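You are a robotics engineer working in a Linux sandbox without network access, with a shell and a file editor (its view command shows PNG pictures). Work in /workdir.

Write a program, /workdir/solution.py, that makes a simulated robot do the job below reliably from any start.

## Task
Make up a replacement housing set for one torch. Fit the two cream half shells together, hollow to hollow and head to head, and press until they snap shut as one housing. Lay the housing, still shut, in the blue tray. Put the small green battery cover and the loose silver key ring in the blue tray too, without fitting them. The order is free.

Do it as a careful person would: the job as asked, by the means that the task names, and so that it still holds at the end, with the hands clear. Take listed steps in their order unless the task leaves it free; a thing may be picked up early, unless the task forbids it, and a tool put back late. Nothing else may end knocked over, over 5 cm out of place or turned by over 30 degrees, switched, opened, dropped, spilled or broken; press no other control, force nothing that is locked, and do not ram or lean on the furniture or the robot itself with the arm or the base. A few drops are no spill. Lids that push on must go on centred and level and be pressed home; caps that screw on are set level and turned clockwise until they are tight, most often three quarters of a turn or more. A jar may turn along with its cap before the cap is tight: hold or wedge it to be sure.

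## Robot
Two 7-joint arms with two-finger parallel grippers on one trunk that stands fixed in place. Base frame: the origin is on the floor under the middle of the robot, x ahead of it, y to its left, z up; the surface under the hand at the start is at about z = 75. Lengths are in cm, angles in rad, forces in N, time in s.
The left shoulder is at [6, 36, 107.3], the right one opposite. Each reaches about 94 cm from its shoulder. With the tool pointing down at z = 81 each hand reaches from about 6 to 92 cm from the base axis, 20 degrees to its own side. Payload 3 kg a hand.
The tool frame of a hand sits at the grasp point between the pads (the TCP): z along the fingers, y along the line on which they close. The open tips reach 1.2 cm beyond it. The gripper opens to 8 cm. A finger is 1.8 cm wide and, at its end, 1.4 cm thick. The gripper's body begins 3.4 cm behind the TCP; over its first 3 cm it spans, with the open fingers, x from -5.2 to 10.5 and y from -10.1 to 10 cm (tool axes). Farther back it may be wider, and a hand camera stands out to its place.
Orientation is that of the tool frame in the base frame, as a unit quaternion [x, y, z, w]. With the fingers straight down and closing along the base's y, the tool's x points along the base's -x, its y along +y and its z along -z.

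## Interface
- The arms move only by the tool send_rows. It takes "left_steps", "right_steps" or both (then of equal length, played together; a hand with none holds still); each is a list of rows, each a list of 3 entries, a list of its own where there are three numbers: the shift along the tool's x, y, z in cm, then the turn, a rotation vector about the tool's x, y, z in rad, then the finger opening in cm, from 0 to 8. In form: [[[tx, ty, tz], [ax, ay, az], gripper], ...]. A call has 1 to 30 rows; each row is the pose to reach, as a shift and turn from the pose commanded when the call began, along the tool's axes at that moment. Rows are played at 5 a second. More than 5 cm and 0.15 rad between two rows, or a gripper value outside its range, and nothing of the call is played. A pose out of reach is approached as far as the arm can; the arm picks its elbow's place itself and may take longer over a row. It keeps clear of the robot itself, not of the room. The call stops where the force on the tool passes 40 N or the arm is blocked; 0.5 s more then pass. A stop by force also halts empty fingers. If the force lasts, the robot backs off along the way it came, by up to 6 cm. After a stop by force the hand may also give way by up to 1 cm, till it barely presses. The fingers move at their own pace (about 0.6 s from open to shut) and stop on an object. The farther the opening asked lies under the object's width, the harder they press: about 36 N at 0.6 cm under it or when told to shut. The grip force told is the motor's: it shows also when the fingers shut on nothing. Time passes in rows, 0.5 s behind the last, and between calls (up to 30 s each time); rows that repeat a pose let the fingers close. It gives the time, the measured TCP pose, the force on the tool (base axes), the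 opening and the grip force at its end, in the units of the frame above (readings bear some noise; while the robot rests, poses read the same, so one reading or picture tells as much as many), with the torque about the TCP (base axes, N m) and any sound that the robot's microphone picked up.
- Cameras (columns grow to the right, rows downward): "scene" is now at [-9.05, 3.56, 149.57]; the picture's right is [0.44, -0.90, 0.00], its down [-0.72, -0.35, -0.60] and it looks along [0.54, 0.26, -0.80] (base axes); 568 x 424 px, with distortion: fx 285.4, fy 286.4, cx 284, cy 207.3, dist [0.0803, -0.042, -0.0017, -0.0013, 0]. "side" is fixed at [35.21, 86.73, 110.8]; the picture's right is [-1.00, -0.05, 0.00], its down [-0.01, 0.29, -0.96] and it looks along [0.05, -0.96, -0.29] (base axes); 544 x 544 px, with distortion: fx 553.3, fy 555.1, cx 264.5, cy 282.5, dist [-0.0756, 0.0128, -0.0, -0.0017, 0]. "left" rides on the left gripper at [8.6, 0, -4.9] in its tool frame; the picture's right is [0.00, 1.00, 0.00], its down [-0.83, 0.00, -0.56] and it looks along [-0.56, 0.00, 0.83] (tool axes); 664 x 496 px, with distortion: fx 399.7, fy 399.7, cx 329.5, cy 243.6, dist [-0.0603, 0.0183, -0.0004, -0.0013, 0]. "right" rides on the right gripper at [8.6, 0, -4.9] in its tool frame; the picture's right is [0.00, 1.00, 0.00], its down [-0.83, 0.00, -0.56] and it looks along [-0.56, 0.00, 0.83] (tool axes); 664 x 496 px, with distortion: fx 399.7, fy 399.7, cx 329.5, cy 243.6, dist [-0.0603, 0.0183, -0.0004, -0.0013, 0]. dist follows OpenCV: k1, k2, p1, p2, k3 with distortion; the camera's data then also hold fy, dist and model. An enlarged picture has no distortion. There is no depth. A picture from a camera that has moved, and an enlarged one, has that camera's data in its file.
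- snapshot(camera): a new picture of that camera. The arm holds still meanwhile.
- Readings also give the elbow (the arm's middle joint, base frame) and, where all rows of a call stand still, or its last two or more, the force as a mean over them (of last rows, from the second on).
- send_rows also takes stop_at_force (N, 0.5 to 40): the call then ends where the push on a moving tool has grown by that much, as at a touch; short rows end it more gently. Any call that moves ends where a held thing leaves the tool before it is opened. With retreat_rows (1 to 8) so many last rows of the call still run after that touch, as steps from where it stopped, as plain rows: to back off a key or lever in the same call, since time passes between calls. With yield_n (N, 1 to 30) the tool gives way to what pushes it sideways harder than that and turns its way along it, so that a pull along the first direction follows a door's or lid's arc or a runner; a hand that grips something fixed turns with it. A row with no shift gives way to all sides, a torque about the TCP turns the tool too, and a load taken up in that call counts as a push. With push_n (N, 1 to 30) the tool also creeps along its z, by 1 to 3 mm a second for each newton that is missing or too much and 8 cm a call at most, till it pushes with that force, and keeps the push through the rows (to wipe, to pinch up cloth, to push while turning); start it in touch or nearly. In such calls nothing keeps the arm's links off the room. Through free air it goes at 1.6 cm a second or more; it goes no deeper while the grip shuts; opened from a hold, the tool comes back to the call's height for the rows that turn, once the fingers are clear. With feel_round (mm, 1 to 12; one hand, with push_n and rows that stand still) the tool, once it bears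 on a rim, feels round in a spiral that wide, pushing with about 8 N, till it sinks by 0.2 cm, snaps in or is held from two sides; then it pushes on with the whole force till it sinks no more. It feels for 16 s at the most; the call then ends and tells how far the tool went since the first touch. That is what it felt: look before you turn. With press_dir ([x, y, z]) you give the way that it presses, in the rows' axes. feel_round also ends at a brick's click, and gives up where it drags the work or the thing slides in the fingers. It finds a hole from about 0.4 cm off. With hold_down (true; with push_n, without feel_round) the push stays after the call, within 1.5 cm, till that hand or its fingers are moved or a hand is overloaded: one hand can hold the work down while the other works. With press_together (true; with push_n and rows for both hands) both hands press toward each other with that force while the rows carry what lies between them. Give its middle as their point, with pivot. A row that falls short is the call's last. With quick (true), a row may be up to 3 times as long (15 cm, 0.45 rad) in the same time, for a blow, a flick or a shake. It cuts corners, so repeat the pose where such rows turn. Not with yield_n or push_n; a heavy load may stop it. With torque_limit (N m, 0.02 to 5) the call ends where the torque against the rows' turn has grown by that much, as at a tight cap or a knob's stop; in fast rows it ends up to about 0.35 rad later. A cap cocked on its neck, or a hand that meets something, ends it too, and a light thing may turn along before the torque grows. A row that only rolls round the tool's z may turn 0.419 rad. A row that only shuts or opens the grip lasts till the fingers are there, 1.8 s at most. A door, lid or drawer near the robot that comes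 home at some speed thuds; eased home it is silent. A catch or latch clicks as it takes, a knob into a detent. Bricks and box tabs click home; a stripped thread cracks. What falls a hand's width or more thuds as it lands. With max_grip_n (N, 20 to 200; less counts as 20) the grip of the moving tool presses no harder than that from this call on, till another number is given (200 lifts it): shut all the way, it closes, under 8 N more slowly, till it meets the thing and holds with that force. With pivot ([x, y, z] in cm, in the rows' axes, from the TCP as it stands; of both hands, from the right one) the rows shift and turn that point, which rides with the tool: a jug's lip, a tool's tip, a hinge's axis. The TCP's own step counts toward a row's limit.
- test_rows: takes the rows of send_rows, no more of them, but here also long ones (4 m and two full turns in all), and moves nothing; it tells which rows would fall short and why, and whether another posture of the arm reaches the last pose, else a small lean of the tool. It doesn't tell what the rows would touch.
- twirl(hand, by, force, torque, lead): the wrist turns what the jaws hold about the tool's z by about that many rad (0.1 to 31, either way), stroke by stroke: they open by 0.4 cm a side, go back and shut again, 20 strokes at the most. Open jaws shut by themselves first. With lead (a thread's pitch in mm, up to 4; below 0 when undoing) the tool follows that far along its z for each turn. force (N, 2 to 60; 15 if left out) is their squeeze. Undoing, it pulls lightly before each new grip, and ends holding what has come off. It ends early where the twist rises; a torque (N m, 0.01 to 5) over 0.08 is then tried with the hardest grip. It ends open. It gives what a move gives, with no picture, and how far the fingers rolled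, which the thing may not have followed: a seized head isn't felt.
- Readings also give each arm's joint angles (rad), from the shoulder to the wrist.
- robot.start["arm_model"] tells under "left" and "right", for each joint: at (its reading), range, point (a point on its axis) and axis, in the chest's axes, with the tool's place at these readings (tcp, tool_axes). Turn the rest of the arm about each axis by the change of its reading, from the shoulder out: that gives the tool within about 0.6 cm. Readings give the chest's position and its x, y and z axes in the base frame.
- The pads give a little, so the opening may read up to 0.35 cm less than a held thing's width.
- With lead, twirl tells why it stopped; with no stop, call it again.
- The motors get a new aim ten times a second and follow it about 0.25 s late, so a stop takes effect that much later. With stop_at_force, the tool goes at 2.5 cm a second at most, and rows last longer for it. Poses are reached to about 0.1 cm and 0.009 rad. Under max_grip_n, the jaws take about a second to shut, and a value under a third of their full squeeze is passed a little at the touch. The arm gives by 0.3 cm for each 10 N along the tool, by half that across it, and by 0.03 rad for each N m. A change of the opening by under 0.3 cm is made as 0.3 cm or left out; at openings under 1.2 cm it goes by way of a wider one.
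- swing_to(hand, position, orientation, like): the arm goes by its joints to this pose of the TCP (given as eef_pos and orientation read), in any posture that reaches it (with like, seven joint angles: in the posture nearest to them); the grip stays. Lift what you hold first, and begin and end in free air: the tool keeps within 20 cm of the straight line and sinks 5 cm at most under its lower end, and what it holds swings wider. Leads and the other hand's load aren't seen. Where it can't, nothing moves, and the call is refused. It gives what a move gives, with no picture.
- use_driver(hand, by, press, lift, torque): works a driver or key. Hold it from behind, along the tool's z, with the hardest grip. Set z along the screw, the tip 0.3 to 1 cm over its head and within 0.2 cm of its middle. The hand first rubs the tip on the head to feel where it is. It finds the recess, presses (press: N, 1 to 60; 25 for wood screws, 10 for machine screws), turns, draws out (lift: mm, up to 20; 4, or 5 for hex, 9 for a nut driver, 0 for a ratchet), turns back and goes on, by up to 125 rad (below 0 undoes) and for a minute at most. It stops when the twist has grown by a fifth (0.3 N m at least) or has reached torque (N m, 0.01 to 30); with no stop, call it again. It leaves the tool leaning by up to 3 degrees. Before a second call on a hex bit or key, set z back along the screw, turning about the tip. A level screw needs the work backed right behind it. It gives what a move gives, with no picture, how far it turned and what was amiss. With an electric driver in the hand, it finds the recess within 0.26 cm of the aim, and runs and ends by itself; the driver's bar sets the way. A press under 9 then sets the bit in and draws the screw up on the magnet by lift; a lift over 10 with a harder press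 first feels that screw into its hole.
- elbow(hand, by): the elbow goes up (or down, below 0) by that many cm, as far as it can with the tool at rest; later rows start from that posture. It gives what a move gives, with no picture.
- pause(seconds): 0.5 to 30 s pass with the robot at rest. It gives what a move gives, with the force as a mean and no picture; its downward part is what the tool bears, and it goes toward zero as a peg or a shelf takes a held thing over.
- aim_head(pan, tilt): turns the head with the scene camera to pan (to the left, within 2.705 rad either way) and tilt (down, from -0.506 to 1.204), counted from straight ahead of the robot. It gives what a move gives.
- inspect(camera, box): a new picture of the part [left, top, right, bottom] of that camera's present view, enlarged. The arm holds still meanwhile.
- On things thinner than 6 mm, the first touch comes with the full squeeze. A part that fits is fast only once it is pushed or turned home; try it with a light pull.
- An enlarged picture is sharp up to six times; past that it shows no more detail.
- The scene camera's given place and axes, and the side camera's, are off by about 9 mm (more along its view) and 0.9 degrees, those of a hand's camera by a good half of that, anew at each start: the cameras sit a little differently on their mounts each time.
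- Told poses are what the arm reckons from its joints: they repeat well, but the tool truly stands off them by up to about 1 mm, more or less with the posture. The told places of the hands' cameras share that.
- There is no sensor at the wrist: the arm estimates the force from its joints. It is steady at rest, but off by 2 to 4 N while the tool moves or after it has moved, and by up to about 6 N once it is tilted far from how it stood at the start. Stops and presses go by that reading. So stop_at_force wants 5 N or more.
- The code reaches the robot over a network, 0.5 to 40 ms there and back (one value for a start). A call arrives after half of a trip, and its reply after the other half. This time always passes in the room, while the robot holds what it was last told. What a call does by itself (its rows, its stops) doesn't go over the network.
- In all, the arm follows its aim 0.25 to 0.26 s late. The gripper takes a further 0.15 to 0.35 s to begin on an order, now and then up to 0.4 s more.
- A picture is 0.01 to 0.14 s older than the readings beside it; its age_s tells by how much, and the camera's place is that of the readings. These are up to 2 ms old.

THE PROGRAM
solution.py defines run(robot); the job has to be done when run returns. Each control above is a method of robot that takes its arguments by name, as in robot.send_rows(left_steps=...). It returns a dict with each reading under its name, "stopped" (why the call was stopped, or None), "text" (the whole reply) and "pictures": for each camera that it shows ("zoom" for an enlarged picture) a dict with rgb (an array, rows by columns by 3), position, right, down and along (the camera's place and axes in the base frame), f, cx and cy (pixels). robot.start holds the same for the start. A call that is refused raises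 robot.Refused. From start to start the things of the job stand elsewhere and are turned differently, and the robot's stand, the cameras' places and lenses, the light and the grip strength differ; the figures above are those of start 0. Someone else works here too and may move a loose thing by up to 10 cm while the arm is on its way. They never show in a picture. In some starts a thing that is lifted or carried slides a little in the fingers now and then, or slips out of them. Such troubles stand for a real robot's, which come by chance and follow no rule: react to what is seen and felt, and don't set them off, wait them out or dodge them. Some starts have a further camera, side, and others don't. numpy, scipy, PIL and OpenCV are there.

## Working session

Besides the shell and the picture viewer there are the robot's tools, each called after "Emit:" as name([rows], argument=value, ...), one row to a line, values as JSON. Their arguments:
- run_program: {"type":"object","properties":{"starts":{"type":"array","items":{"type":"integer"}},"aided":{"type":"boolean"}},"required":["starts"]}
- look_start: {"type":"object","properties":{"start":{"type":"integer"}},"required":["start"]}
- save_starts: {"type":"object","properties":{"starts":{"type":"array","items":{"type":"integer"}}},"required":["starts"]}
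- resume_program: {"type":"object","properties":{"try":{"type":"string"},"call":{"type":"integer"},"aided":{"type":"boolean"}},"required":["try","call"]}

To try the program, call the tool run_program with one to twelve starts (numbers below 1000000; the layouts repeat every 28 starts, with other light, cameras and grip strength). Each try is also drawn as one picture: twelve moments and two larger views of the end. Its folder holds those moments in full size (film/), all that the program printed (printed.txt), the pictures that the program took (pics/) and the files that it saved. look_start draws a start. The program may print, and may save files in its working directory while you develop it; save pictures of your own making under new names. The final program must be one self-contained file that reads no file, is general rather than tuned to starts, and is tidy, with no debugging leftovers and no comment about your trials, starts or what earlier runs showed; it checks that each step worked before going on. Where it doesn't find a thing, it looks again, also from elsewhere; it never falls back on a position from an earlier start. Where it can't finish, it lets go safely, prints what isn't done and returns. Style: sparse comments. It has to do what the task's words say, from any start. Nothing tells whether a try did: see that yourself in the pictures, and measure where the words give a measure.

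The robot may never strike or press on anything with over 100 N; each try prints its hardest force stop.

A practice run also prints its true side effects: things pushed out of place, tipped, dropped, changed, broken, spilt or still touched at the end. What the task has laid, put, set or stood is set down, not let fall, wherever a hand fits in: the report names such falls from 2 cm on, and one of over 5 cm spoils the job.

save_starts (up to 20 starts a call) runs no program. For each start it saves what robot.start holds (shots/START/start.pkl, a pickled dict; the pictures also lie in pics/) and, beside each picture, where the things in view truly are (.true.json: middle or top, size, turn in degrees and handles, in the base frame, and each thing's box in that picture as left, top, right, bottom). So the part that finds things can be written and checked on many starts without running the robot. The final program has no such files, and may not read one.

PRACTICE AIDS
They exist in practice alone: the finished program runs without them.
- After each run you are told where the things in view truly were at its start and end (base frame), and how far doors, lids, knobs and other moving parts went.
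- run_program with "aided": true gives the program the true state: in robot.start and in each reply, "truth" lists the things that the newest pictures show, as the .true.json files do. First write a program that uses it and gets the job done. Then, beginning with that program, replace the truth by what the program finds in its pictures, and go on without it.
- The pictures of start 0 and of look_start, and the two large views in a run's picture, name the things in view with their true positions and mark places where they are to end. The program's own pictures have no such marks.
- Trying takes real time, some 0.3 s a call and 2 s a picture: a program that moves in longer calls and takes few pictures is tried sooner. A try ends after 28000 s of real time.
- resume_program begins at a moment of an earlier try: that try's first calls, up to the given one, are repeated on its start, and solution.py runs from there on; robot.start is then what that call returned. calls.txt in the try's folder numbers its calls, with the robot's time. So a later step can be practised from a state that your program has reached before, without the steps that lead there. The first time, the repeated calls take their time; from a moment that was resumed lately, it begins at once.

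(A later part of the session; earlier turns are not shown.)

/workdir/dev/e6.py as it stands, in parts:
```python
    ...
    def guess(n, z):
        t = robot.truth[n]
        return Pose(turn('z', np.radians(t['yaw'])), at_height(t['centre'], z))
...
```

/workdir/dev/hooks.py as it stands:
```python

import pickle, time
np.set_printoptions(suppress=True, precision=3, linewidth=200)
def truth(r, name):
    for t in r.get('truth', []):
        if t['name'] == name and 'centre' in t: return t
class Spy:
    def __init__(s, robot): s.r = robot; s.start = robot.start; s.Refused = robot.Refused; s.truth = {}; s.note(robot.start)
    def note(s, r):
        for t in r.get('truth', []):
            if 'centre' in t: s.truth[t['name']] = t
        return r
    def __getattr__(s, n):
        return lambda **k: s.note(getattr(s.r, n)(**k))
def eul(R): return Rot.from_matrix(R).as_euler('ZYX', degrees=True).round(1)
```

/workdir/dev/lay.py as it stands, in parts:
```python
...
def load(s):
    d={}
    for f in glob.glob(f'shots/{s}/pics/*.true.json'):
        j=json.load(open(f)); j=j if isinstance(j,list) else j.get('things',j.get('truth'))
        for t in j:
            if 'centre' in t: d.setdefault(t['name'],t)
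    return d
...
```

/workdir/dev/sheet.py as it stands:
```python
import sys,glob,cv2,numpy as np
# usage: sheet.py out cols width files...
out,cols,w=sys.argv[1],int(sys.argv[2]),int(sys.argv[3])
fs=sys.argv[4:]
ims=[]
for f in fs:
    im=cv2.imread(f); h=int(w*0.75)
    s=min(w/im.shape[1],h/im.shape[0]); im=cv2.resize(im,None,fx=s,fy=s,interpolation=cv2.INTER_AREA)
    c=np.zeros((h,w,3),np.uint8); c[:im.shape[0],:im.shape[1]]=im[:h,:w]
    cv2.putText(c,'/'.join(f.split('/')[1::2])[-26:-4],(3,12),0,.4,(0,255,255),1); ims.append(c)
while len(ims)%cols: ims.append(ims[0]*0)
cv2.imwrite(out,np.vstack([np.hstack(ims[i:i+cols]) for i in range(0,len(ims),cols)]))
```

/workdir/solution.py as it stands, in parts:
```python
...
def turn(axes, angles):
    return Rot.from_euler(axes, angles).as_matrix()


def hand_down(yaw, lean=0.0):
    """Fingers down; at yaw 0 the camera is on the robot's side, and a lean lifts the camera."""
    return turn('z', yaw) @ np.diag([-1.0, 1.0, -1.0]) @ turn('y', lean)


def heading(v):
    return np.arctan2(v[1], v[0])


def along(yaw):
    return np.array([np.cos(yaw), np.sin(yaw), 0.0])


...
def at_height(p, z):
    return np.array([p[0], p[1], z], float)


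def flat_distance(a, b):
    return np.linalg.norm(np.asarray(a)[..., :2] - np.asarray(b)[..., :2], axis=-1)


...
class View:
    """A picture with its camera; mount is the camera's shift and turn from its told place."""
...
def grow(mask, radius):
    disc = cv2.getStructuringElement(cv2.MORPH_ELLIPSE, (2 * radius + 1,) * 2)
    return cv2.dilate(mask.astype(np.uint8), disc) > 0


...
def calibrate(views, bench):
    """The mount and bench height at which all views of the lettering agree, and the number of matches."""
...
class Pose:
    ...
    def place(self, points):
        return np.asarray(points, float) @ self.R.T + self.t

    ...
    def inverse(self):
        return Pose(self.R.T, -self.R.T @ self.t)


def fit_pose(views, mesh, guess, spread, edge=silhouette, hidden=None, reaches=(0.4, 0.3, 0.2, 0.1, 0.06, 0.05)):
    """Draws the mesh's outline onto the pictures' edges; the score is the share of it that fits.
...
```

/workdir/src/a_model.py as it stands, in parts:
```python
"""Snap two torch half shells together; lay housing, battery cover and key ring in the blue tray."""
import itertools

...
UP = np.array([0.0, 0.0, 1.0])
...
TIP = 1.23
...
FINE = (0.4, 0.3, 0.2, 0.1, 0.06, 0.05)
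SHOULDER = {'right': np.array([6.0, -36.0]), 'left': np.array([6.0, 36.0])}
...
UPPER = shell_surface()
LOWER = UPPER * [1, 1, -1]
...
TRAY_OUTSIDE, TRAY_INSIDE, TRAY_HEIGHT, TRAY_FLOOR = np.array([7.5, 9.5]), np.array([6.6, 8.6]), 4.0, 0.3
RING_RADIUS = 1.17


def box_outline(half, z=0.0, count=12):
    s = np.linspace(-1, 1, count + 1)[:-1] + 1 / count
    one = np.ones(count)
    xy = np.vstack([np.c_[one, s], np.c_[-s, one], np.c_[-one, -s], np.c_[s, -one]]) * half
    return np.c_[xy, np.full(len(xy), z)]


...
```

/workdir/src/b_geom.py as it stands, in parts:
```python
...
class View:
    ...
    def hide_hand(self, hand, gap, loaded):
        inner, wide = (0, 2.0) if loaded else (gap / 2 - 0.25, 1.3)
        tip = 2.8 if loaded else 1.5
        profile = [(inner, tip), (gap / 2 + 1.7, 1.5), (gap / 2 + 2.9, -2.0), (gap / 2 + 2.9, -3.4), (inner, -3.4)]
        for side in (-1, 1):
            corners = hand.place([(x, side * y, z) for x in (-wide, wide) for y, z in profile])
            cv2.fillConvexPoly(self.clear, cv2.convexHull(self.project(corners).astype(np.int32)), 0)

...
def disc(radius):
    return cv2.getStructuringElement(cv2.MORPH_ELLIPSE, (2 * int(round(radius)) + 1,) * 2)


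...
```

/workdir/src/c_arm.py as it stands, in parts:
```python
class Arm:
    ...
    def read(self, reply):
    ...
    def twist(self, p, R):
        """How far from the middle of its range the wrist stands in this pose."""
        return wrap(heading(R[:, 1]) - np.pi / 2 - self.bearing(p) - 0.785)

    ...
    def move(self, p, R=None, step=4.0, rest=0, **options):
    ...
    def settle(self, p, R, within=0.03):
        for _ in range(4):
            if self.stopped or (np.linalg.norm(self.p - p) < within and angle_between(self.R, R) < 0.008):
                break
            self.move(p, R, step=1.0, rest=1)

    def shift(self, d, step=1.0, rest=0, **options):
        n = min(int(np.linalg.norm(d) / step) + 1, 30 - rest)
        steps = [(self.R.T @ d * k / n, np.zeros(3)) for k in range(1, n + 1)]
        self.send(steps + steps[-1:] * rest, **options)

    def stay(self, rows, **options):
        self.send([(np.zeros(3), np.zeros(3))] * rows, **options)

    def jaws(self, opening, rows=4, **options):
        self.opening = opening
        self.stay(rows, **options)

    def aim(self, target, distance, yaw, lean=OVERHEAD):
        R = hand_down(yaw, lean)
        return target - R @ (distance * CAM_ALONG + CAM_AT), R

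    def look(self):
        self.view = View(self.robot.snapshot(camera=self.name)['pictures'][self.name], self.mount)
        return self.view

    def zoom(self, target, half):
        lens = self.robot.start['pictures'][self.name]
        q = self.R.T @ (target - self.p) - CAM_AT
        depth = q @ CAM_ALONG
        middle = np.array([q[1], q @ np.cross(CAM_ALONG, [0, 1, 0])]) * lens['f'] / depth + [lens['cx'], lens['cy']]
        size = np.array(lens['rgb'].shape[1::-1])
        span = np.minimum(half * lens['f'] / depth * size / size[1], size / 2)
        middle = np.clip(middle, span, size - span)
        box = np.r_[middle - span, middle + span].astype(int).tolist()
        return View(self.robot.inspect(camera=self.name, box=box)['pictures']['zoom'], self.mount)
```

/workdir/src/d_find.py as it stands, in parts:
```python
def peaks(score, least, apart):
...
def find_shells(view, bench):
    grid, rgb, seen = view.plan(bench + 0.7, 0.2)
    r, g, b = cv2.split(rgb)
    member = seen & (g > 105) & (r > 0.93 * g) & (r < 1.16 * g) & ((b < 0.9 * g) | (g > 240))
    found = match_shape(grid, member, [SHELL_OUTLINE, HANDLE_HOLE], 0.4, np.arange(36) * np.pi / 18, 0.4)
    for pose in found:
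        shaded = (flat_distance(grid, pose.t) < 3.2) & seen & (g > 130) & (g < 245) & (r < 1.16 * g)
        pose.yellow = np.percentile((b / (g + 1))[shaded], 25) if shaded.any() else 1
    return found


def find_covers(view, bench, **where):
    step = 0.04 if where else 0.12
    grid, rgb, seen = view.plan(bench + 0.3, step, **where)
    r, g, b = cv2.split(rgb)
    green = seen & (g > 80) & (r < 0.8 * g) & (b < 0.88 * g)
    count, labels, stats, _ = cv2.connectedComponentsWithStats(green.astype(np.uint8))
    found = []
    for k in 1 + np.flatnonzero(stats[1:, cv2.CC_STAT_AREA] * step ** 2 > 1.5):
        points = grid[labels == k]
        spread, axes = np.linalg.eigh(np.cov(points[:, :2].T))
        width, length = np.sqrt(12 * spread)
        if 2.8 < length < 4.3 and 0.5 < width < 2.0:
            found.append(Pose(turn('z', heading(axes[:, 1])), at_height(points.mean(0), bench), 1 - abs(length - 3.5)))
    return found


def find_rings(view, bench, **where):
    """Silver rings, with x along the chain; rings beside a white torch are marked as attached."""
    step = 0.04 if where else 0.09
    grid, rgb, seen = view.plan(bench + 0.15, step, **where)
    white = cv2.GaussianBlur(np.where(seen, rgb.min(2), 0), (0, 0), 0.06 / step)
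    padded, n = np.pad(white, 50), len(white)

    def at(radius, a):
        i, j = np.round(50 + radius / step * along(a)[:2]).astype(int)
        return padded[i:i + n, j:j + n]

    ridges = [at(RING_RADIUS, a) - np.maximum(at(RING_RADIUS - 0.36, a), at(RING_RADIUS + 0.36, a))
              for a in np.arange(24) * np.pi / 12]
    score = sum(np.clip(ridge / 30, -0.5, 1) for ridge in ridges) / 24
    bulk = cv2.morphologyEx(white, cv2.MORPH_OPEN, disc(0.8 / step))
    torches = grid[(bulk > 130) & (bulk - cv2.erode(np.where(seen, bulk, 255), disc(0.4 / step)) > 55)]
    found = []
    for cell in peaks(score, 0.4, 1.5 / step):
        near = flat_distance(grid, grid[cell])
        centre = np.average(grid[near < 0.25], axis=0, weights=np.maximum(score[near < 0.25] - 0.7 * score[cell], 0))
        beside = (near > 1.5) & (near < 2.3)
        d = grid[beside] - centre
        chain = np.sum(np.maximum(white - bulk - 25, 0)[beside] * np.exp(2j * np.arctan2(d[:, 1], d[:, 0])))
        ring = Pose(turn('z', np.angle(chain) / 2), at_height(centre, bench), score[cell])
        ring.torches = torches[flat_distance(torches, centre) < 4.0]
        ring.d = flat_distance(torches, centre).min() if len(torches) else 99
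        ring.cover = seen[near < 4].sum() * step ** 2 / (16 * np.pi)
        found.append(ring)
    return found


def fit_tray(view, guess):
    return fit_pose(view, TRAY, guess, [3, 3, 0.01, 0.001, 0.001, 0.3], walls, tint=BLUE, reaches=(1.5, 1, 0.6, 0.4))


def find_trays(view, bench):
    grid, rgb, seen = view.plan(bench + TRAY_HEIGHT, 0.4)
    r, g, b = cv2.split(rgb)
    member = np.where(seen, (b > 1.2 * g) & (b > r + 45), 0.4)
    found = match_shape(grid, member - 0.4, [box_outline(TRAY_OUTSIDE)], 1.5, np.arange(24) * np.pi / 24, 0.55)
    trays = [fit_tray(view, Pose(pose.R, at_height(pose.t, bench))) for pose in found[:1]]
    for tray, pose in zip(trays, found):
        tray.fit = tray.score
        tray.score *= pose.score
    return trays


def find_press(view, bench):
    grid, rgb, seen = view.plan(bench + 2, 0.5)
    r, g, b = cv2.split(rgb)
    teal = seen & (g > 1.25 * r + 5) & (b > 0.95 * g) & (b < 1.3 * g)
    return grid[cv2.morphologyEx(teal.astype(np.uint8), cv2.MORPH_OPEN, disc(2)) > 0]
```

```bash
cd /workdir; python3 - <<'E'
s=open('src/d_find.py').read()
s=s.replace("np.arange(36) * np.pi / 18, 0.4)","np.arange(36) * np.pi / 18, 0.45)")
s=s.replace("""        pose.yellow = np.percentile((b / (g + 1))[shaded], 25) if shaded.any() else 1
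    return found""","""        pose.pale = np.percentile((b / (g + 1))[shaded], 25) if shaded.any() else 1
        pose.score -= 4 * max(pose.pale - 0.84, 0)
    return [pose for pose in found if pose.score > 0.4]""")
s=s.replace("if 2.8 < length < 4.3 and 0.5 < width < 2.0:","if 2.8 < length < 4.3 and 0.5 < width < 2.0 and len(points) * step ** 2 > 0.88 * length * width:")
s=s.replace('''def find_rings(view, bench, **where):
    """Silver rings, with x along the chain; rings beside a white torch are marked as attached."""''','''def find_rings(view, bench, shells, **where):
    """Silver rings, with x along the chain. A ring beside a white torch scores below zero."""''')
s=s.replace("""    torches = grid[(bulk > 130) & (bulk - cv2.erode(np.where(seen, bulk, 255), disc(0.4 / step)) > 55)]
""","""    sharp = bulk - cv2.erode(np.where(seen, bulk, 255), disc(0.4 / step)) > 55
    torches = grid[(bulk > 130) & sharp & ~grow(rgb[..., 0] < 0.8 * rgb[..., 1] - 20, 0.3 / step)]
    for shell in shells:
        torches = torches[flat_distance(torches, shell.t) > 4.2]
""")
s=s.replace("peaks(score, 0.4, 1.5 / step)","peaks(score, 0.6, 1.5 / step)")
old=s[s.index("        ring = Pose(turn('z', np.angle(chain)"):s.index("def fit_tray")]
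s=s.replace(old,"""        attached = np.sum(flat_distance(torches, centre) < 4.4) * step ** 2 > 0.1
        found.append(Pose(turn('z', np.angle(chain) / 2), at_height(centre, bench), -1 if attached else score[cell]))
    return found


""")
old=s[s.index("    trays = [fit_tray"):s.index("def find_press")]
s=s.replace(old,"""    trays = [fit_tray(view, Pose(pose.R, at_height(pose.t, bench))) for pose in found[:1]]
    return [Pose(tray.R, tray.t, tray.score * found[0].score) for tray in trays if tray.score > 0.6]


""")
s=s.replace("np.arange(24) * np.pi / 24, 0.55)","np.arange(24) * np.pi / 24, 0.5)")
s+='''

def fit_shell(view, guess, bench):
    """Tells the half that lies dome up from the one that lies hollow up, and gives its pose."""
    level = turn('z', heading(guess.R[:, 0]))
    fits = [('upper', fit_pose(view, UPPER, Pose(level, at_height(guess.t, bench)), [1, 1, 0.02, 0.002, 0.002, 0.3],
                               reaches=(0.7,) + FINE))]
    for roll, height in CUP_RESTS:
        cup = Pose(level @ turn('YX', [CUP_PITCH, roll]), at_height(guess.t, bench + height))
        fits.append(('lower', fit_pose(view, LOWER, cup, [1, 1, 0.03, 0.01, 0.005, 0.3], rim, reaches=(0.7,) + FINE)))
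    return max(fits, key=lambda fit: fit[1].score)
'''
open('src/d_find.py','w').write(s)
s=open('src/a_model.py').read()
s=s.replace("RING_RADIUS = 1.17\n","RING_RADIUS = 1.17\nCUP_PITCH, CUP_RESTS = -0.044, [(-0.056, 1.2), (-0.384, 1.2)]  # a half lying hollow up: its rolls and heights at rest\n")
open('src/a_model.py','w').write(s)
s=open('src/c_arm.py').read()
old=s[s.index("    def look(self):"):s.index("    def zoom(self")]
s=s.replace(old,'''    def view(self, pic):
        view = View(pic, self.mount)
        view.hide_hand(self.pose, self.gap, self.opening == 0)
        return view

    def look(self):
        return self.view(self.robot.snapshot(camera=self.name)['pictures'][self.name])

''')
s=s.replace("        return View(self.robot.inspect(camera=self.name, box=box)['pictures']['zoom'], self.mount)","        return self.view(self.robot.inspect(camera=self.name, box=box)['pictures']['zoom'])")
open('src/c_arm.py','w').write(s)
E
cat > src/e_job.py <<'E'


class Trouble(Exception):
    pass


# Where the camera looks, from how far, and the hand's yaw and lean.
SURVEY = [((44, -25), 33, 0.0, 0.6), ((60, -26), 30, 1.3, 0.45), ((58, -5), 30, 0.5, 0.15),
          ((44, 20), 38, 0.8, 0.35), ((42, -2), 30, 2.4, 0.6), ((46, -16), 18, 3.1, 0.1)]
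FURTHER = [((34, -30), 36, 2.4, 0.6), ((54, -42), 36, 2.6, 0.6), ((70, -16), 34, 2.9, 0.5), ((60, 2), 32, 3.2, 0.6),
           ((46, 22), 40, 3.4, 0.7), ((34, 10), 36, 1.6, 0.5), ((50, -14), 40, -0.8, 0.6)]
# Grips: turn of the closing line from the thing's y, opening, range of widths, height of the finger tips,
# and the thing's half size along the tool's x and y.
Grip = collections.namedtuple('Grip', 'turn opening widths tips half')
GRIPS = {'upper': Grip(np.pi / 2, 7.4, (5.9, 6.5), 0.1, (1.8, 3.3)),
         'housing': Grip(np.pi / 2, 7.8, (5.9, 6.6), 0.7, (2.2, 3.3)),
         'cover': Grip(0.0, 2.8, (0.8, 1.5), 0.0, (1.9, 0.7)),
         'ring': Grip(0.0, 3.9, (2.0, 2.8), 0.0, (2.5, 1.4))}
SHELL_MIDDLE = np.array([-0.03, -0.12, 0.0])
CARRY_GRIP = 20


def box_distance(points, half, middle=(0, 0)):
    outside = abs(points[..., :2] - middle) - half
    return np.linalg.norm(np.maximum(outside, 0), axis=-1) + np.minimum(outside.max(-1), 0)


class Job:
    def __init__(self, robot):
        self.robot, self.arm = robot, Arm(robot, 'right')
        self.bench = 75.0
        self.press = np.zeros((0, 3))
        self.places = {}
        self.leads = collections.defaultdict(list)
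        self.shut = False
        self.load = None  # name of the thing in the hand, and how far it hangs below the TCP

    def clearance(self, p, R):
        """Room between the hand and the bench press, seen from above."""
        if not len(self.press):
            return 99.0
        points = Pose(hand_down(heading(R[:, 1]) - np.pi / 2), p - 6 * R[:, 2]).local(self.press)
        wrist = flat_distance(self.press, p - 16 * R[:, 2]) - 7
        return min(box_distance(points, (2.2, 10.3)).min(), box_distance(points, (8, 2), (2.7, 0)).min(), wrist.min())

    def comfort(self, p, R):
        """The least of the margins, in cm, that a pose leaves the arm."""
        reach = 78.5 - flat_distance(p, SHOULDER['right'])
        return min(self.clearance(p, R), 10 * (2.7 - abs(self.arm.twist(p, R))), reach)

    def effort(self, p, R):
        return abs(self.arm.twist(p, R) - self.arm.twist(self.arm.p, self.arm.R)) + abs(self.arm.twist(p, R))

    def best(self, poses):
        return max(poses, key=lambda q: min(self.comfort(q.t, q.R), 3) - 0.05 * self.effort(q.t, q.R))

    def go(self, p, R=None, **options):
        if not self.arm.move(p, R, **options):
            raise Trouble(self.arm.stopped or 'a pose is out of reach')

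    def travel(self, p, R, step=4.0, rest=0):
        """Goes round the press where the straight way would pass too near it."""
        path = self.arm.path(p, R, 2.0)
        room = [self.clearance(*q) for q in path]
        k = int(np.argmin(room))
        if room[k] < min(2.5, room[0] - 0.5, room[-1] - 0.5):
            q, Q = path[k]
            away = along(heading(q - self.press[flat_distance(self.press, q).argmin()]))
            self.go(q + (5 - room[k]) * away, Q, step=step)
        self.go(p, R, step=step, rest=rest)

    def in_tray(self, name):
        tray, thing = self.places.get('tray'), self.places.get(name)
        return bool(tray and thing) and box_distance(tray.local(thing.t), TRAY_INSIDE) < 0

    def candidates(self, view, kind):
        if kind == 'tray':
            return find_trays(view, self.bench)
        if kind == 'cover':
            return find_covers(view, self.bench)
        if kind == 'ring':
            return find_rings(view, self.bench, self.candidates(view, 'shell'))
        return [pose for pose in find_shells(view, self.bench)
                if not len(self.press) or flat_distance(self.press, pose.t).min() > 2.5]

    def take_in(self, views):
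        """Lists for each kind of thing the places where the views show one, best first."""
        for kind in ('shell', 'cover', 'ring', 'tray'):
            found = sorted((pose for view in views for pose in self.candidates(view, kind)), key=lambda p: -p.score)
            barred, self.leads[kind] = [pose for pose in found if pose.score < 0], []
            for pose in found:
                if all(flat_distance(pose.t, other.t) > 2.0 for other in self.leads[kind] + barred):
                    self.leads[kind].append(pose)
        if self.leads['tray']:
            self.places['tray'] = self.leads['tray'][0]

    def overlook(self, stations):
        views = []
        for spot, distance, yaw, lean in stations:
            p, R = self.arm.aim(at_height(spot, self.bench), distance, yaw, lean)
            if self.clearance(p, R) > 1:
                self.arm.move(p, R, rest=3)
                views.append(self.arm.look())
        return views

    def prepare(self):
        left = Arm(self.robot, 'left')
        left.move(left.p + [-12, 0, 0])
        left.move([24, 52, 108])
        views = self.overlook(SURVEY)
        self.arm.mount, self.bench, count = calibrate(views, self.bench)
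        log('cal', self.arm.mount, round(self.bench, 3), count)
        self.press = np.vstack([find_press(view, self.bench) for view in views])
        self.take_in(views)

    def search(self, further):
        if self.arm.p[2] < self.bench + 12:
            self.go(at_height(self.arm.p, self.bench + 14))
        self.take_in(self.overlook(FURTHER if further else SURVEY[:5]))

    def hover(self, target, yaws, distance=21):
        poses = [self.arm.aim(at_height(target, self.bench), distance, yaw, 0.3) for yaw in yaws]
        goal = self.best([Pose(R, p) for p, R in poses])
        if self.arm.p[2] < self.bench + 8:
            self.go(at_height(self.arm.p, self.bench + 9), step=2.5)
        self.travel(goal.t, goal.R, rest=3)
        return self.arm.look()

    def examine(self, kind, lead, wanted):
        """Looks at a place from close by, and notes what lies there or near it."""
        for _ in range(3):
            yaw = heading(lead.R[:, 0]) + (np.pi / 2 if kind == 'shell' else 0)
            view = self.hover(lead.t, [yaw, yaw + np.pi])
            found = sorted(self.candidates(view, kind), key=lambda pose: flat_distance(pose.t, lead.t))
            for pose in (pose for pose in found if pose.score > 0):
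                name = 'housing' if kind == 'shell' else kind
                if kind == 'shell' and not self.shut:
                    name, pose = fit_shell(self.arm.zoom(pose.t, 4.5), pose, self.bench)
                    log('fit', name, pose.t, eul(pose.R), round(pose.score, 2))
                    if pose.score < 0.7:
                        continue
                self.places[name] = pose
                if name == wanted:
                    break
            else:
                return False
            if flat_distance(pose.t, lead.t) < 5:
                return True
            lead = pose
        return False

    def locate(self, name):
        kind = name if name in ('cover', 'ring') else 'shell'
        last = self.places.pop(name, None)
        if last and self.examine(kind, last, name):
            return self.places[name]
        for round_ in range(4):
            if last or round_:
                self.search(further=round_ % 2)
            for lead in self.leads[kind][:4]:
                if self.examine(kind, lead, name):
                    return self.places[name]
        raise Trouble(f'the {name} is not to be found')

    def grip_poses(self, name, thing):
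        grip, yaw = GRIPS[name], heading(thing.R[:, 0])
        middle = thing.place(SHELL_MIDDLE) if name == 'upper' else thing.t
        return [Pose(hand_down(yaw + grip.turn + a), at_height(middle, self.bench + TIP)) for a in (0, np.pi)]

    def refind(self, name, thing):
        """The last look before a grasp, with the fingers already above the thing."""
        if name == 'upper':
            pose = fit_pose(self.arm.zoom(thing.t + 0.5 * UP, 3.6), UPPER, thing, [1, 1, 0.02, 0.002, 0.002, 0.3])
            found = [pose] if pose.score > 0.7 else []
        elif name == 'housing':
            found = find_shells(self.arm.look(), self.bench)
        elif name == 'cover':
            found = find_covers(self.arm.zoom(thing.t, 3.5), self.bench, centre=thing.t, half=4)
        else:
            found = find_rings(self.arm.zoom(thing.t, 3.5), self.bench, [], centre=thing.t, half=3.5)
        found = [pose for pose in found if flat_distance(pose.t, thing.t) < 1.5]
        if not found:
            raise Trouble(f'the {name} has moved')
        return thing if name == 'housing' else Pose(found[0].R if name == 'upper' else thing.R, found[0].t)

    def pick(self, name, thing, side=None):
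        arm, grip = self.arm, GRIPS[name]
        poses = self.grip_poses(name, thing)
        side = poses.index(self.best(poses)) if side is None else side
        goal = poses[side]
        arm.opening = grip.opening
        self.travel(goal.t + 7 * UP, goal.R)
        self.go(goal.t + 3.2 * UP, goal.R, step=2.0, rest=3)
        thing = self.refind(name, thing)
        log('pick', name, thing.t, eul(thing.R), spy(self, name))
        goal = self.grip_poses(name, thing)[side]
        floor = TRAY_FLOOR if self.in_tray(name) else 0
        above = goal.t + (floor + max(grip.tips, 0.5)) * UP
        self.go(above, goal.R, step=0.5, stop_at_force=8)
        arm.settle(above, goal.R, within=0.05)
        if grip.tips < 0.5:
            arm.shift(-1.0 * UP, step=0.07, stop_at_force=5)
            log(' touch', arm.p - goal.t, arm.force)
            if abs(arm.p[2] - goal.t[2] - floor) > 0.25:
                raise Trouble(f'the fingers did not reach the bench beside the {name}')
            if grip.tips:
                arm.shift(grip.tips * UP, rest=1)
        arm.jaws(0, 7, max_grip_n=CARRY_GRIP)
        log(' grip', arm.p - goal.t, arm.force, arm.gap)
        self.load = name, arm.p[2] - self.bench - floor
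        held = arm.pose.inverse() @ thing
        self.check_load()
        arm.shift(1.5 * UP, step=0.3, rest=1)
        self.check_load()
        return held

    def check_load(self):
        name = self.load[0]
        low, high = GRIPS[name].widths
        if not low < self.arm.gap < high:
            raise Trouble(f'the {name} is not held')

    def see_in_hand(self, held):
        arm = self.arm
        shell = arm.pose @ held
        view = arm.zoom(shell.t + 0.5 * UP, 3.3)
        view.clear[:] = 1
        fit = fit_pose(view, UPPER, shell, [0.1, 0.3, 0.2, 0.1, 0.05, 0.05],
                       hidden=lambda points: abs(arm.pose.local(points)[:, 1]) > arm.gap / 2 - 0.1)
        d = shell.inverse() @ fit
        log('  in hand', arm.gap, d.t, eul(d.R), round(fit.score, 2))
        if fit.score < 0.6:
            raise Trouble('the upper half has shifted in the fingers')
        return arm.pose.inverse() @ fit

    def approach_lower(self, held):
        """Carries the upper half to just beyond the lower one, where the camera sees both."""
        arm = self.arm
        for _ in range(3):
            lower = self.places['lower']
            goal = self.mating_pose(lower, held)
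            spot = at_height(goal.t - 4.5 * goal.R[:, 0], self.bench + TIP + 2.6)
            line = self.places['tray'].local(np.linspace(arm.p, spot, 30))
            rise = 2.0 if box_distance(line, TRAY_OUTSIDE).min() < 7 else 0.0
            self.go(at_height(arm.p, max(arm.p[2], spot[2] + rise)), step=0.6)
            self.travel(spot + rise * UP, goal.R, step=2.5, rest=3)
            self.check_load()
            name, fit = fit_shell(arm.zoom(lower.t, 3.8), lower, self.bench)
            log('lower', name, fit.t, eul(fit.R), round(fit.score, 2), spy(self, 'lower'))
            if name == 'lower' and fit.score > 0.75:
                self.places['lower'] = fit
                return fit
            self.locate('lower')
        raise Trouble('the lower half does not stay in place')

    def mating_pose(self, lower, held):
        roll = Rot.from_matrix(lower.R).as_euler('ZYX')[2] - CUP_RESTS[0][0]
        if abs(roll) > 0.15:
            lower = Pose(lower.R @ turn('x', -roll), lower.t + 1.15 * roll * lower.R[:, 1])
        return lower @ held.inverse()

    def close_housing(self):
        arm = self.arm
        lower = self.places.get('lower') or self.locate('lower')
        upper = self.locate('upper')
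        ends = [self.grip_poses('upper', shell) for shell in (upper, lower)]
        side = max((0, 1), key=lambda k: min(self.comfort(poses[k].t, poses[k].R) for poses in ends))
        held = self.pick('upper', upper, side)
        for attempt in range(3):
            lower = self.approach_lower(held)
            held = self.see_in_hand(held)
            goal = self.mating_pose(lower, held)
            self.go(at_height(goal.t, max(arm.p[2] - 1, goal.t[2] + 1.2)), goal.R, step=2.0)
            self.go(goal.t + 0.5 * UP, goal.R, step=0.4, stop_at_force=8)
            arm.settle(goal.t + 0.5 * UP, goal.R)
            arm.shift(-0.8 * UP, step=0.06, stop_at_force=5)
            say(self, 'touch', goal)
            arm.heard = ''
            if arm.stopped and abs(arm.p[2] - goal.t[2] - 0.1) < 0.25:
                for force in (10, 16, 20, 24, 27, 30):
                    arm.stay(8, push_n=force, max_grip_n=CARRY_GRIP if force < 15 else 200)
                    say(self, force, goal)
                    if 'snap' in arm.heard or arm.stopped:
                        break
                for _ in range(5):
                    if 'snap' in arm.heard or arm.stopped:
                        break
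                    arm.shift(-0.2 * UP, step=0.04, rest=2)
                    say(self, 'more', goal)
            self.shut = 'snap' in arm.heard
            if self.shut:
                self.load = 'housing', goal.t[2] - self.bench
                self.places['housing'] = self.places.pop('lower')
            self.go(at_height(arm.p, goal.t[2] + 1.3), step=0.3, max_grip_n=CARRY_GRIP)
            self.check_load()
            if self.shut:
                return
        raise Trouble('the halves did not snap shut')

    def spot_in_tray(self, name):
        """The pose that leaves most room to the walls, the press and what lies in the tray."""
        tray, grip = self.places['tray'], GRIPS[name]
        span = GRIPS[name].widths[1] / 2 + 0.3
        corners = np.vstack([box_outline(grip.half, 0, 2), box_outline((1.2, span + 2.6), 0, 8)])
        others = [self.places[other].place(box_outline(GRIPS[other].half[::-1 if other == 'housing' else 1], 0, 8))
                  for other in ('housing', 'cover', 'ring') if other != name and self.in_tray(other)]
        options = []
        for x, y, k in itertools.product(np.arange(-4, 4.1), np.arange(-6, 6.1), range(4)):
            pose = Pose(hand_down(heading(tray.R[:, 0]) + k * np.pi / 2), tray.place([x, y, 0]))
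            room = [-box_distance(tray.local(pose.place(corners)), TRAY_INSIDE).max(), self.comfort(pose.t, pose.R)]
            for points in others:
                local = pose.local(points)
                room += [box_distance(local, grip.half).min(), box_distance(local, (0.9, span + 1.4)).min()]
            aside = abs(x) if name == 'housing' else min(room)
            options.append((min(min(room), 1.1) + 0.05 * aside - 0.01 * self.effort(pose.t, pose.R), pose))
        return max(options, key=lambda option: option[0])[1]

    def lay(self, name):
        arm = self.arm
        hang = self.load[1]
        height = self.bench + hang + TRAY_HEIGHT + 0.6
        for attempt in range(4):
            goal = self.spot_in_tray(name)
            self.go(at_height(arm.p, height), step=0.8)
            self.travel(at_height(goal.t, height), goal.R, step=3.0, rest=3)
            self.check_load()
            tray = fit_tray(arm.look(), self.places['tray'])
            log('tray', tray.t - self.places['tray'].t, round(tray.score, 2), self.places['tray'].local(goal.t), spy(self, 'tray'))
            if tray.score > 0.5 and flat_distance(tray.t, self.places['tray'].t) < 0.8:
                break
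            self.search(further=attempt % 2)
        else:
            raise Trouble('the tray is not to be found')
        self.places[name] = Pose(turn('z', heading(goal.R[:, 0]) + GRIPS[name].turn), goal.t)
        self.set_down(self.bench + TRAY_FLOOR)

    def set_down(self, floor):
        arm = self.arm
        name, hang = self.load
        arm.move(at_height(arm.p, floor + hang + 0.5), step=0.5, stop_at_force=8)
        if not arm.stopped:
            arm.shift(-1.0 * UP, step=0.1, stop_at_force=5)
        log(' down', round(arm.p[2] - floor - hang, 2), arm.force, arm.gap)
        arm.jaws(min(arm.gap + 0.7, 8), 5)
        self.load = None
        arm.move(arm.p + 5 * UP, step=1.0)

    def let_go(self):
        arm = self.arm
        if self.load and arm.gap > 0.3:
            self.places[self.load[0]] = Pose(np.eye(3), arm.p)
            self.set_down(self.bench)
        self.load = None
        arm.opening = 8 if arm.p[2] > self.bench + 6 else min(arm.gap + 0.7, 8)
        arm.move(at_height(arm.p, max(arm.p[2], self.bench + 10)), step=2.0)
        arm.jaws(8, 3)

    def check_tray(self):
        tray = self.places['tray']
        self.arm.opening = 8
        view = self.hover(tray.t, np.arange(8) * np.pi / 4, 28)
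        for name, kind in (('housing', 'shell'), ('cover', 'cover'), ('ring', 'ring')):
            found = [pose for pose in self.candidates(view, kind) if box_distance(tray.local(pose.t), TRAY_INSIDE) < 0]
            log('check', name, [(p.t.round(1), round(p.score, 2)) for p in found])

    def work(self):
        self.prepare()
        if not self.leads['tray']:
            self.search(further=True)
        log({k: [(p.t[:2].round(1).tolist(), round(float(p.score), 2)) for p in v] for k, v in self.leads.items()})
        for name in ('housing', 'cover', 'ring'):
            for _ in range(4):
                try:
                    if name == 'housing' and not self.shut:
                        self.close_housing()
                    else:
                        thing = self.locate(name)
                        if self.in_tray(name):
                            break
                        self.pick(name, thing)
                    self.lay(name)
                    break
                except Trouble as trouble:
                    print('Trying again:', trouble)
                    self.let_go()
        self.check_tray()


def run(robot):
    Job(wrap_robot(robot)).work()
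E
sed -i 's/^import itertools/import collections\nimport itertools/' src/a_model.py
cat >> dev/hooks.py <<'E'
NAMES = {'upper': 'mating upper half', 'lower': 'lower shell', 'housing': 'lower shell', 'cover': 'battery cover', 'ring': 'key ring', 'tray': 'blue parts tray'}
def wrap_robot(r): return Spy(r)
def log(*a): print(*a)
def spy(job, n):
    t = job.robot.truth.get(NAMES[n]); return t and (t['centre'], t['yaw'], t['tilt'])
def say(job, tag, goal):
    a = job.arm
    print('  ', tag, (a.p - goal.t).round(2), a.force, a.gap, a.heard, (a.stopped or '')[30:70])
E
cat > dev/mk.sh <<'E'
cd /workdir; cat src/[a-e]_*.py dev/hooks.py "$@" > solution.py; python3 -m py_compile solution.py
E
sh dev/mk.sh
```

```text
(no output)
```

Emit:
run_program(starts=[4], aided=true)

```text
start 4: the program ran to its end; ended at 205 s after 126 calls; force stops 0; side effects: none; picture: runs/016_start4/film.png
truly, at the start (base frame, cm): lower shell middle [32.5, -0.9, 75.7], turned -61.0 degrees; blue parts tray top [43.8, 13.5, 75.3], turned 98.0 degrees; battery cover middle [55.6, -13.2, 75.2], turned -49.0 degrees; blue parts tray middle [43.8, 13.5, 77.0], turned 98.0 degrees; key ring middle [54.3, -26.3, 75.1], turned -47.0 degrees; press lever middle [63.9, 26.2, 100.2], turned to -0.0 degrees (shut 0.0, open 100.0); press ram middle [69.0, 22.0, 91.0], slid to -0.0 (shut 0.0, open 5.2); light module middle [68.1, -26.9, 75.5], turned -96.0 degrees; light module middle [68.4, -21.1, 75.7], turned -131.0 degrees; torch button middle [63.0, 36.3, 76.4], slid to -0.0 (shut 0.0, open 0.1); mating upper half middle [47.8, -3.0, 75.7], turned 90.0 degrees; torch middle [64.0, 37.0, 76.2], turned 159.0 degrees; screw jar middle [56.0, 41.0, 78.0], turned 90.0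 degrees; light module middle [71.6, -22.7, 75.7], turned -106.0 degrees; light module middle [72.3, -25.5, 75.7], turned 59.0 degrees; light module middle [72.0, -30.9, 75.5], turned -80.0 degrees
truly, at the end (base frame, cm): lower shell middle [45.0, 10.3, 76.1], turned 7.0 degrees; blue parts tray top [43.9, 13.6, 75.3], turned 98.0 degrees; battery cover middle [46.2, 16.9, 75.6], turned -82.0 degrees; blue parts tray middle [43.9, 13.6, 77.0], turned 98.0 degrees; key ring middle [41.1, 15.4, 75.7], turned -29.0 degrees; mating upper half middle [44.9, 10.3, 77.3], turned 7.0 degrees; press lever middle [63.9, 26.2, 100.2], turned to -0.0 degrees (shut 0.0, open 100.0); press ram middle [69.0, 22.0, 91.0], slid to -0.0 (shut 0.0, open 5.2); steel parts dish middle [40.0, 47.0, 76.7], turned 90.0 degrees; screw jar middle [56.0, 41.0, 78.0], turned 90.0 degrees; torch button middle [63.0, 36.3, 76.4], slid to -0.0 (shut 0.0, open 0.1); pliers middle [39.9, 58.8, 75.8], turned -180.0 degrees; torch middle [64.0, 37.0, 76.2], turned 159.0 degrees
truly, parts that move: press lever turns from 0 (shut) to 100 (open) degrees: -0 at the start, -0 to -0 on the way, -0 at the end; press ram slides from 0 (shut) to 52 (open) mm: -0 at the start, -0 to -0 on the way, -0 at the end; torch button slides from 0 (shut) to 1 (open) mm: -0 at the start, -0 to -0 on the way, -0 at the end; tester power slider slides from 0 (shut) to 10 (open) mm: 0 at the start, 0 to 0 on the way, 0 at the end; module switch slides from 0 (shut) to 0 (open) mm: -0 at the start, -0 to -0 on the way, -0 at the end
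cal [ 0.005 -0.021 -0.167 -0.001  0.004  0.002] 75.053 490
{'shell': [([48.0, -3.0], 0.9), ([32.4, -1.1], 0.85), ([25.0, -49.3], 0.43)], 'cover': [([55.7, -13.4], 1.0)], 'ring': [([54.4, -26.4], 1.0)], 'tray': [([44.1, 13.8], 0.41)]}
fit upper [48.002 -3.139 75.051] [90.1  0.  -0. ] 1.0
fit lower [32.637 -1.456 76.254] [ 91.8  -5.8 -21.3] 0.23
fit lower [32.548 -1.118 76.258] [-60.9  -2.6  -3.4] 1.0
fit upper [47.964 -3.148 75.055] [90.1  0.  -0. ] 1.0
pick upper [47.98  -3.124 75.049] [90.1  0.  -0. ] ([47.8, -3.0, 75.7], 90.0, 0)
 touch [ 0.02   0.004 -0.043] [0.8 1.4 2.3]
 grip [ 0.    -0.026  0.077] [1.6 1.4 0.4] 6.27
lower lower [32.506 -1.089 76.273] [-61.2  -2.5  -2.8] 0.94 ([32.5, -0.9, 75.7], -61.0, 4)
  in hand 6.27 [0.061 0.056 0.043] [ 0.7 -0.1  0.1] 0.95
   touch [0.01 0.04 0.17] [0.  1.2 1.1] 6.27   the force on the tool changed by as muc
   10 [0.02 0.08 0.15] [0.5 1.8 8.6] 6.27  
   16 [0.04 0.14 0.12] [ 0.5 -0.9 15.7] 6.21  
   20 [0.06 0.17 0.12] [-0.2  0.2 17.7] 6.21  
   24 [0.12 0.24 0.13] [-1.2 -1.2 23. ] 6.21  
   27 [0.13 0.27 0.12] [-0.3  0.5 26.8] 6.21  
   30 [0.15 0.28 0.03] [-1.2 -0.8 29.8] 6.21 heard: snap 
Trying again: a pose is out of reach
 down 0.01 [0.6 0.4 1.3] 6.27
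pick housing [32.501 -1.005 75.753] [-60.   0.   0.] ([32.5, -1.0, 75.7], -61.0, 4)
 grip [ 0.079 -0.025  0.707] [1.4 1.9 0.3] 6.28
tray [0. 0. 0.] 0.0 [ 3. -1. -0.] ([43.8, 13.5, 77.0], 98.0, 0)
tray [0.452 0.569 0.019] 0.84 [-3. -1. -0.] ([43.8, 13.5, 77.0], 98.0, 0)
 down 0.09 [-0.9  1.1  0. ] 6.28
pick cover [ 55.827 -13.531  75.053] [131.4   0.    0. ] ([55.6, -13.2, 75.2], -49.0, 0)
 touch [-0.027 -0.049 -0.033] [2.5 1.7 2.5]
 grip [-0.027 -0.049 -0.023] [2.1 1.5 2.6] 1.12
tray [ 0.53   0.503 -0.   ] 1.0 [ 3. -3.  0.] ([43.8, 13.5, 77.0], 98.0, 0)
 down 0.07 [-0.4  2.5  1.4] 1.12
pick ring [ 54.372 -26.446  75.053] [90.  0.  0.] ([54.3, -26.3, 75.1], -47.0, 0)
 touch [-0.022  0.016 -0.043] [0.3 3.4 1.9]
 grip [-0.022  0.016 -0.043] [0.4 3.3 1.4] 2.38
tray [0.061 0.562 0.   ] 1.0 [3. 2. 0.] ([43.9, 13.5, 77.0], 98.0, 0)
 down 0.42 [ 0.3  3.  -1.5] 2.38
check housing [(array([45.2, 10.4, 75.8]), np.float32(0.81))]
check cover [(array([46.3, 16.7, 75.1]), np.float64(0.78))]
check ring [(array([41.2, 15.5, 75.1]), np.float32(0.99))]
```

View /workdir/runs/016_start4/film.png

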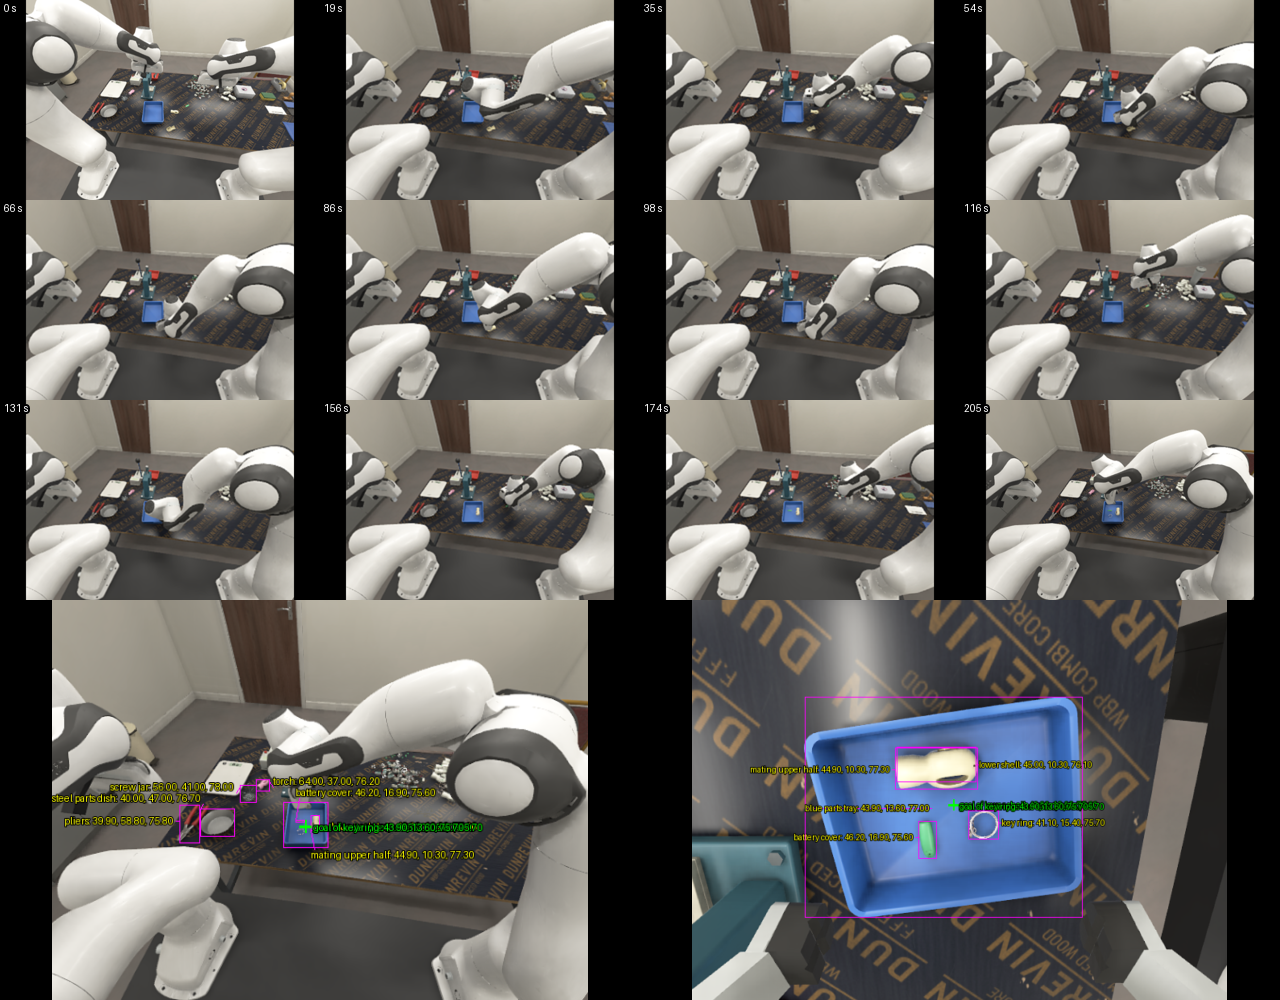

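```bash
cd /workdir; ls runs/016_start4/pics/*.png | tr '\n' ' ' | sed 's/runs.016_start4.pics.//g'
```

```text
000_left.png 000_right.png 000_scene.png 000_side.png 005_right.png 007_right.png 010_right.png 012_right.png 015_right.png 017_right.png 020_right.png 021_zoom.png 022_zoom.png 024_right.png 025_zoom.png 027_right.png 028_zoom.png 032_zoom.png 043_zoom.png 044_zoom.png 068_right.png 071_right.png 084_right.png 088_right.png 090_right.png 093_right.png 095_right.png 098_right.png 102_right.png 110_right.png 114_zoom.png 122_right.png 131_right.png 134_zoom.png 146_right.png 153_right.png 
```

```bash
cd /workdir; python3 dev/sheet.py dev/m.png 3 520 runs/016_start4/pics/{032_zoom,043_zoom,044_zoom,084_right,102_right,114_zoom,122_right,134_zoom,146_right}.png
```

```text
(no output)
```

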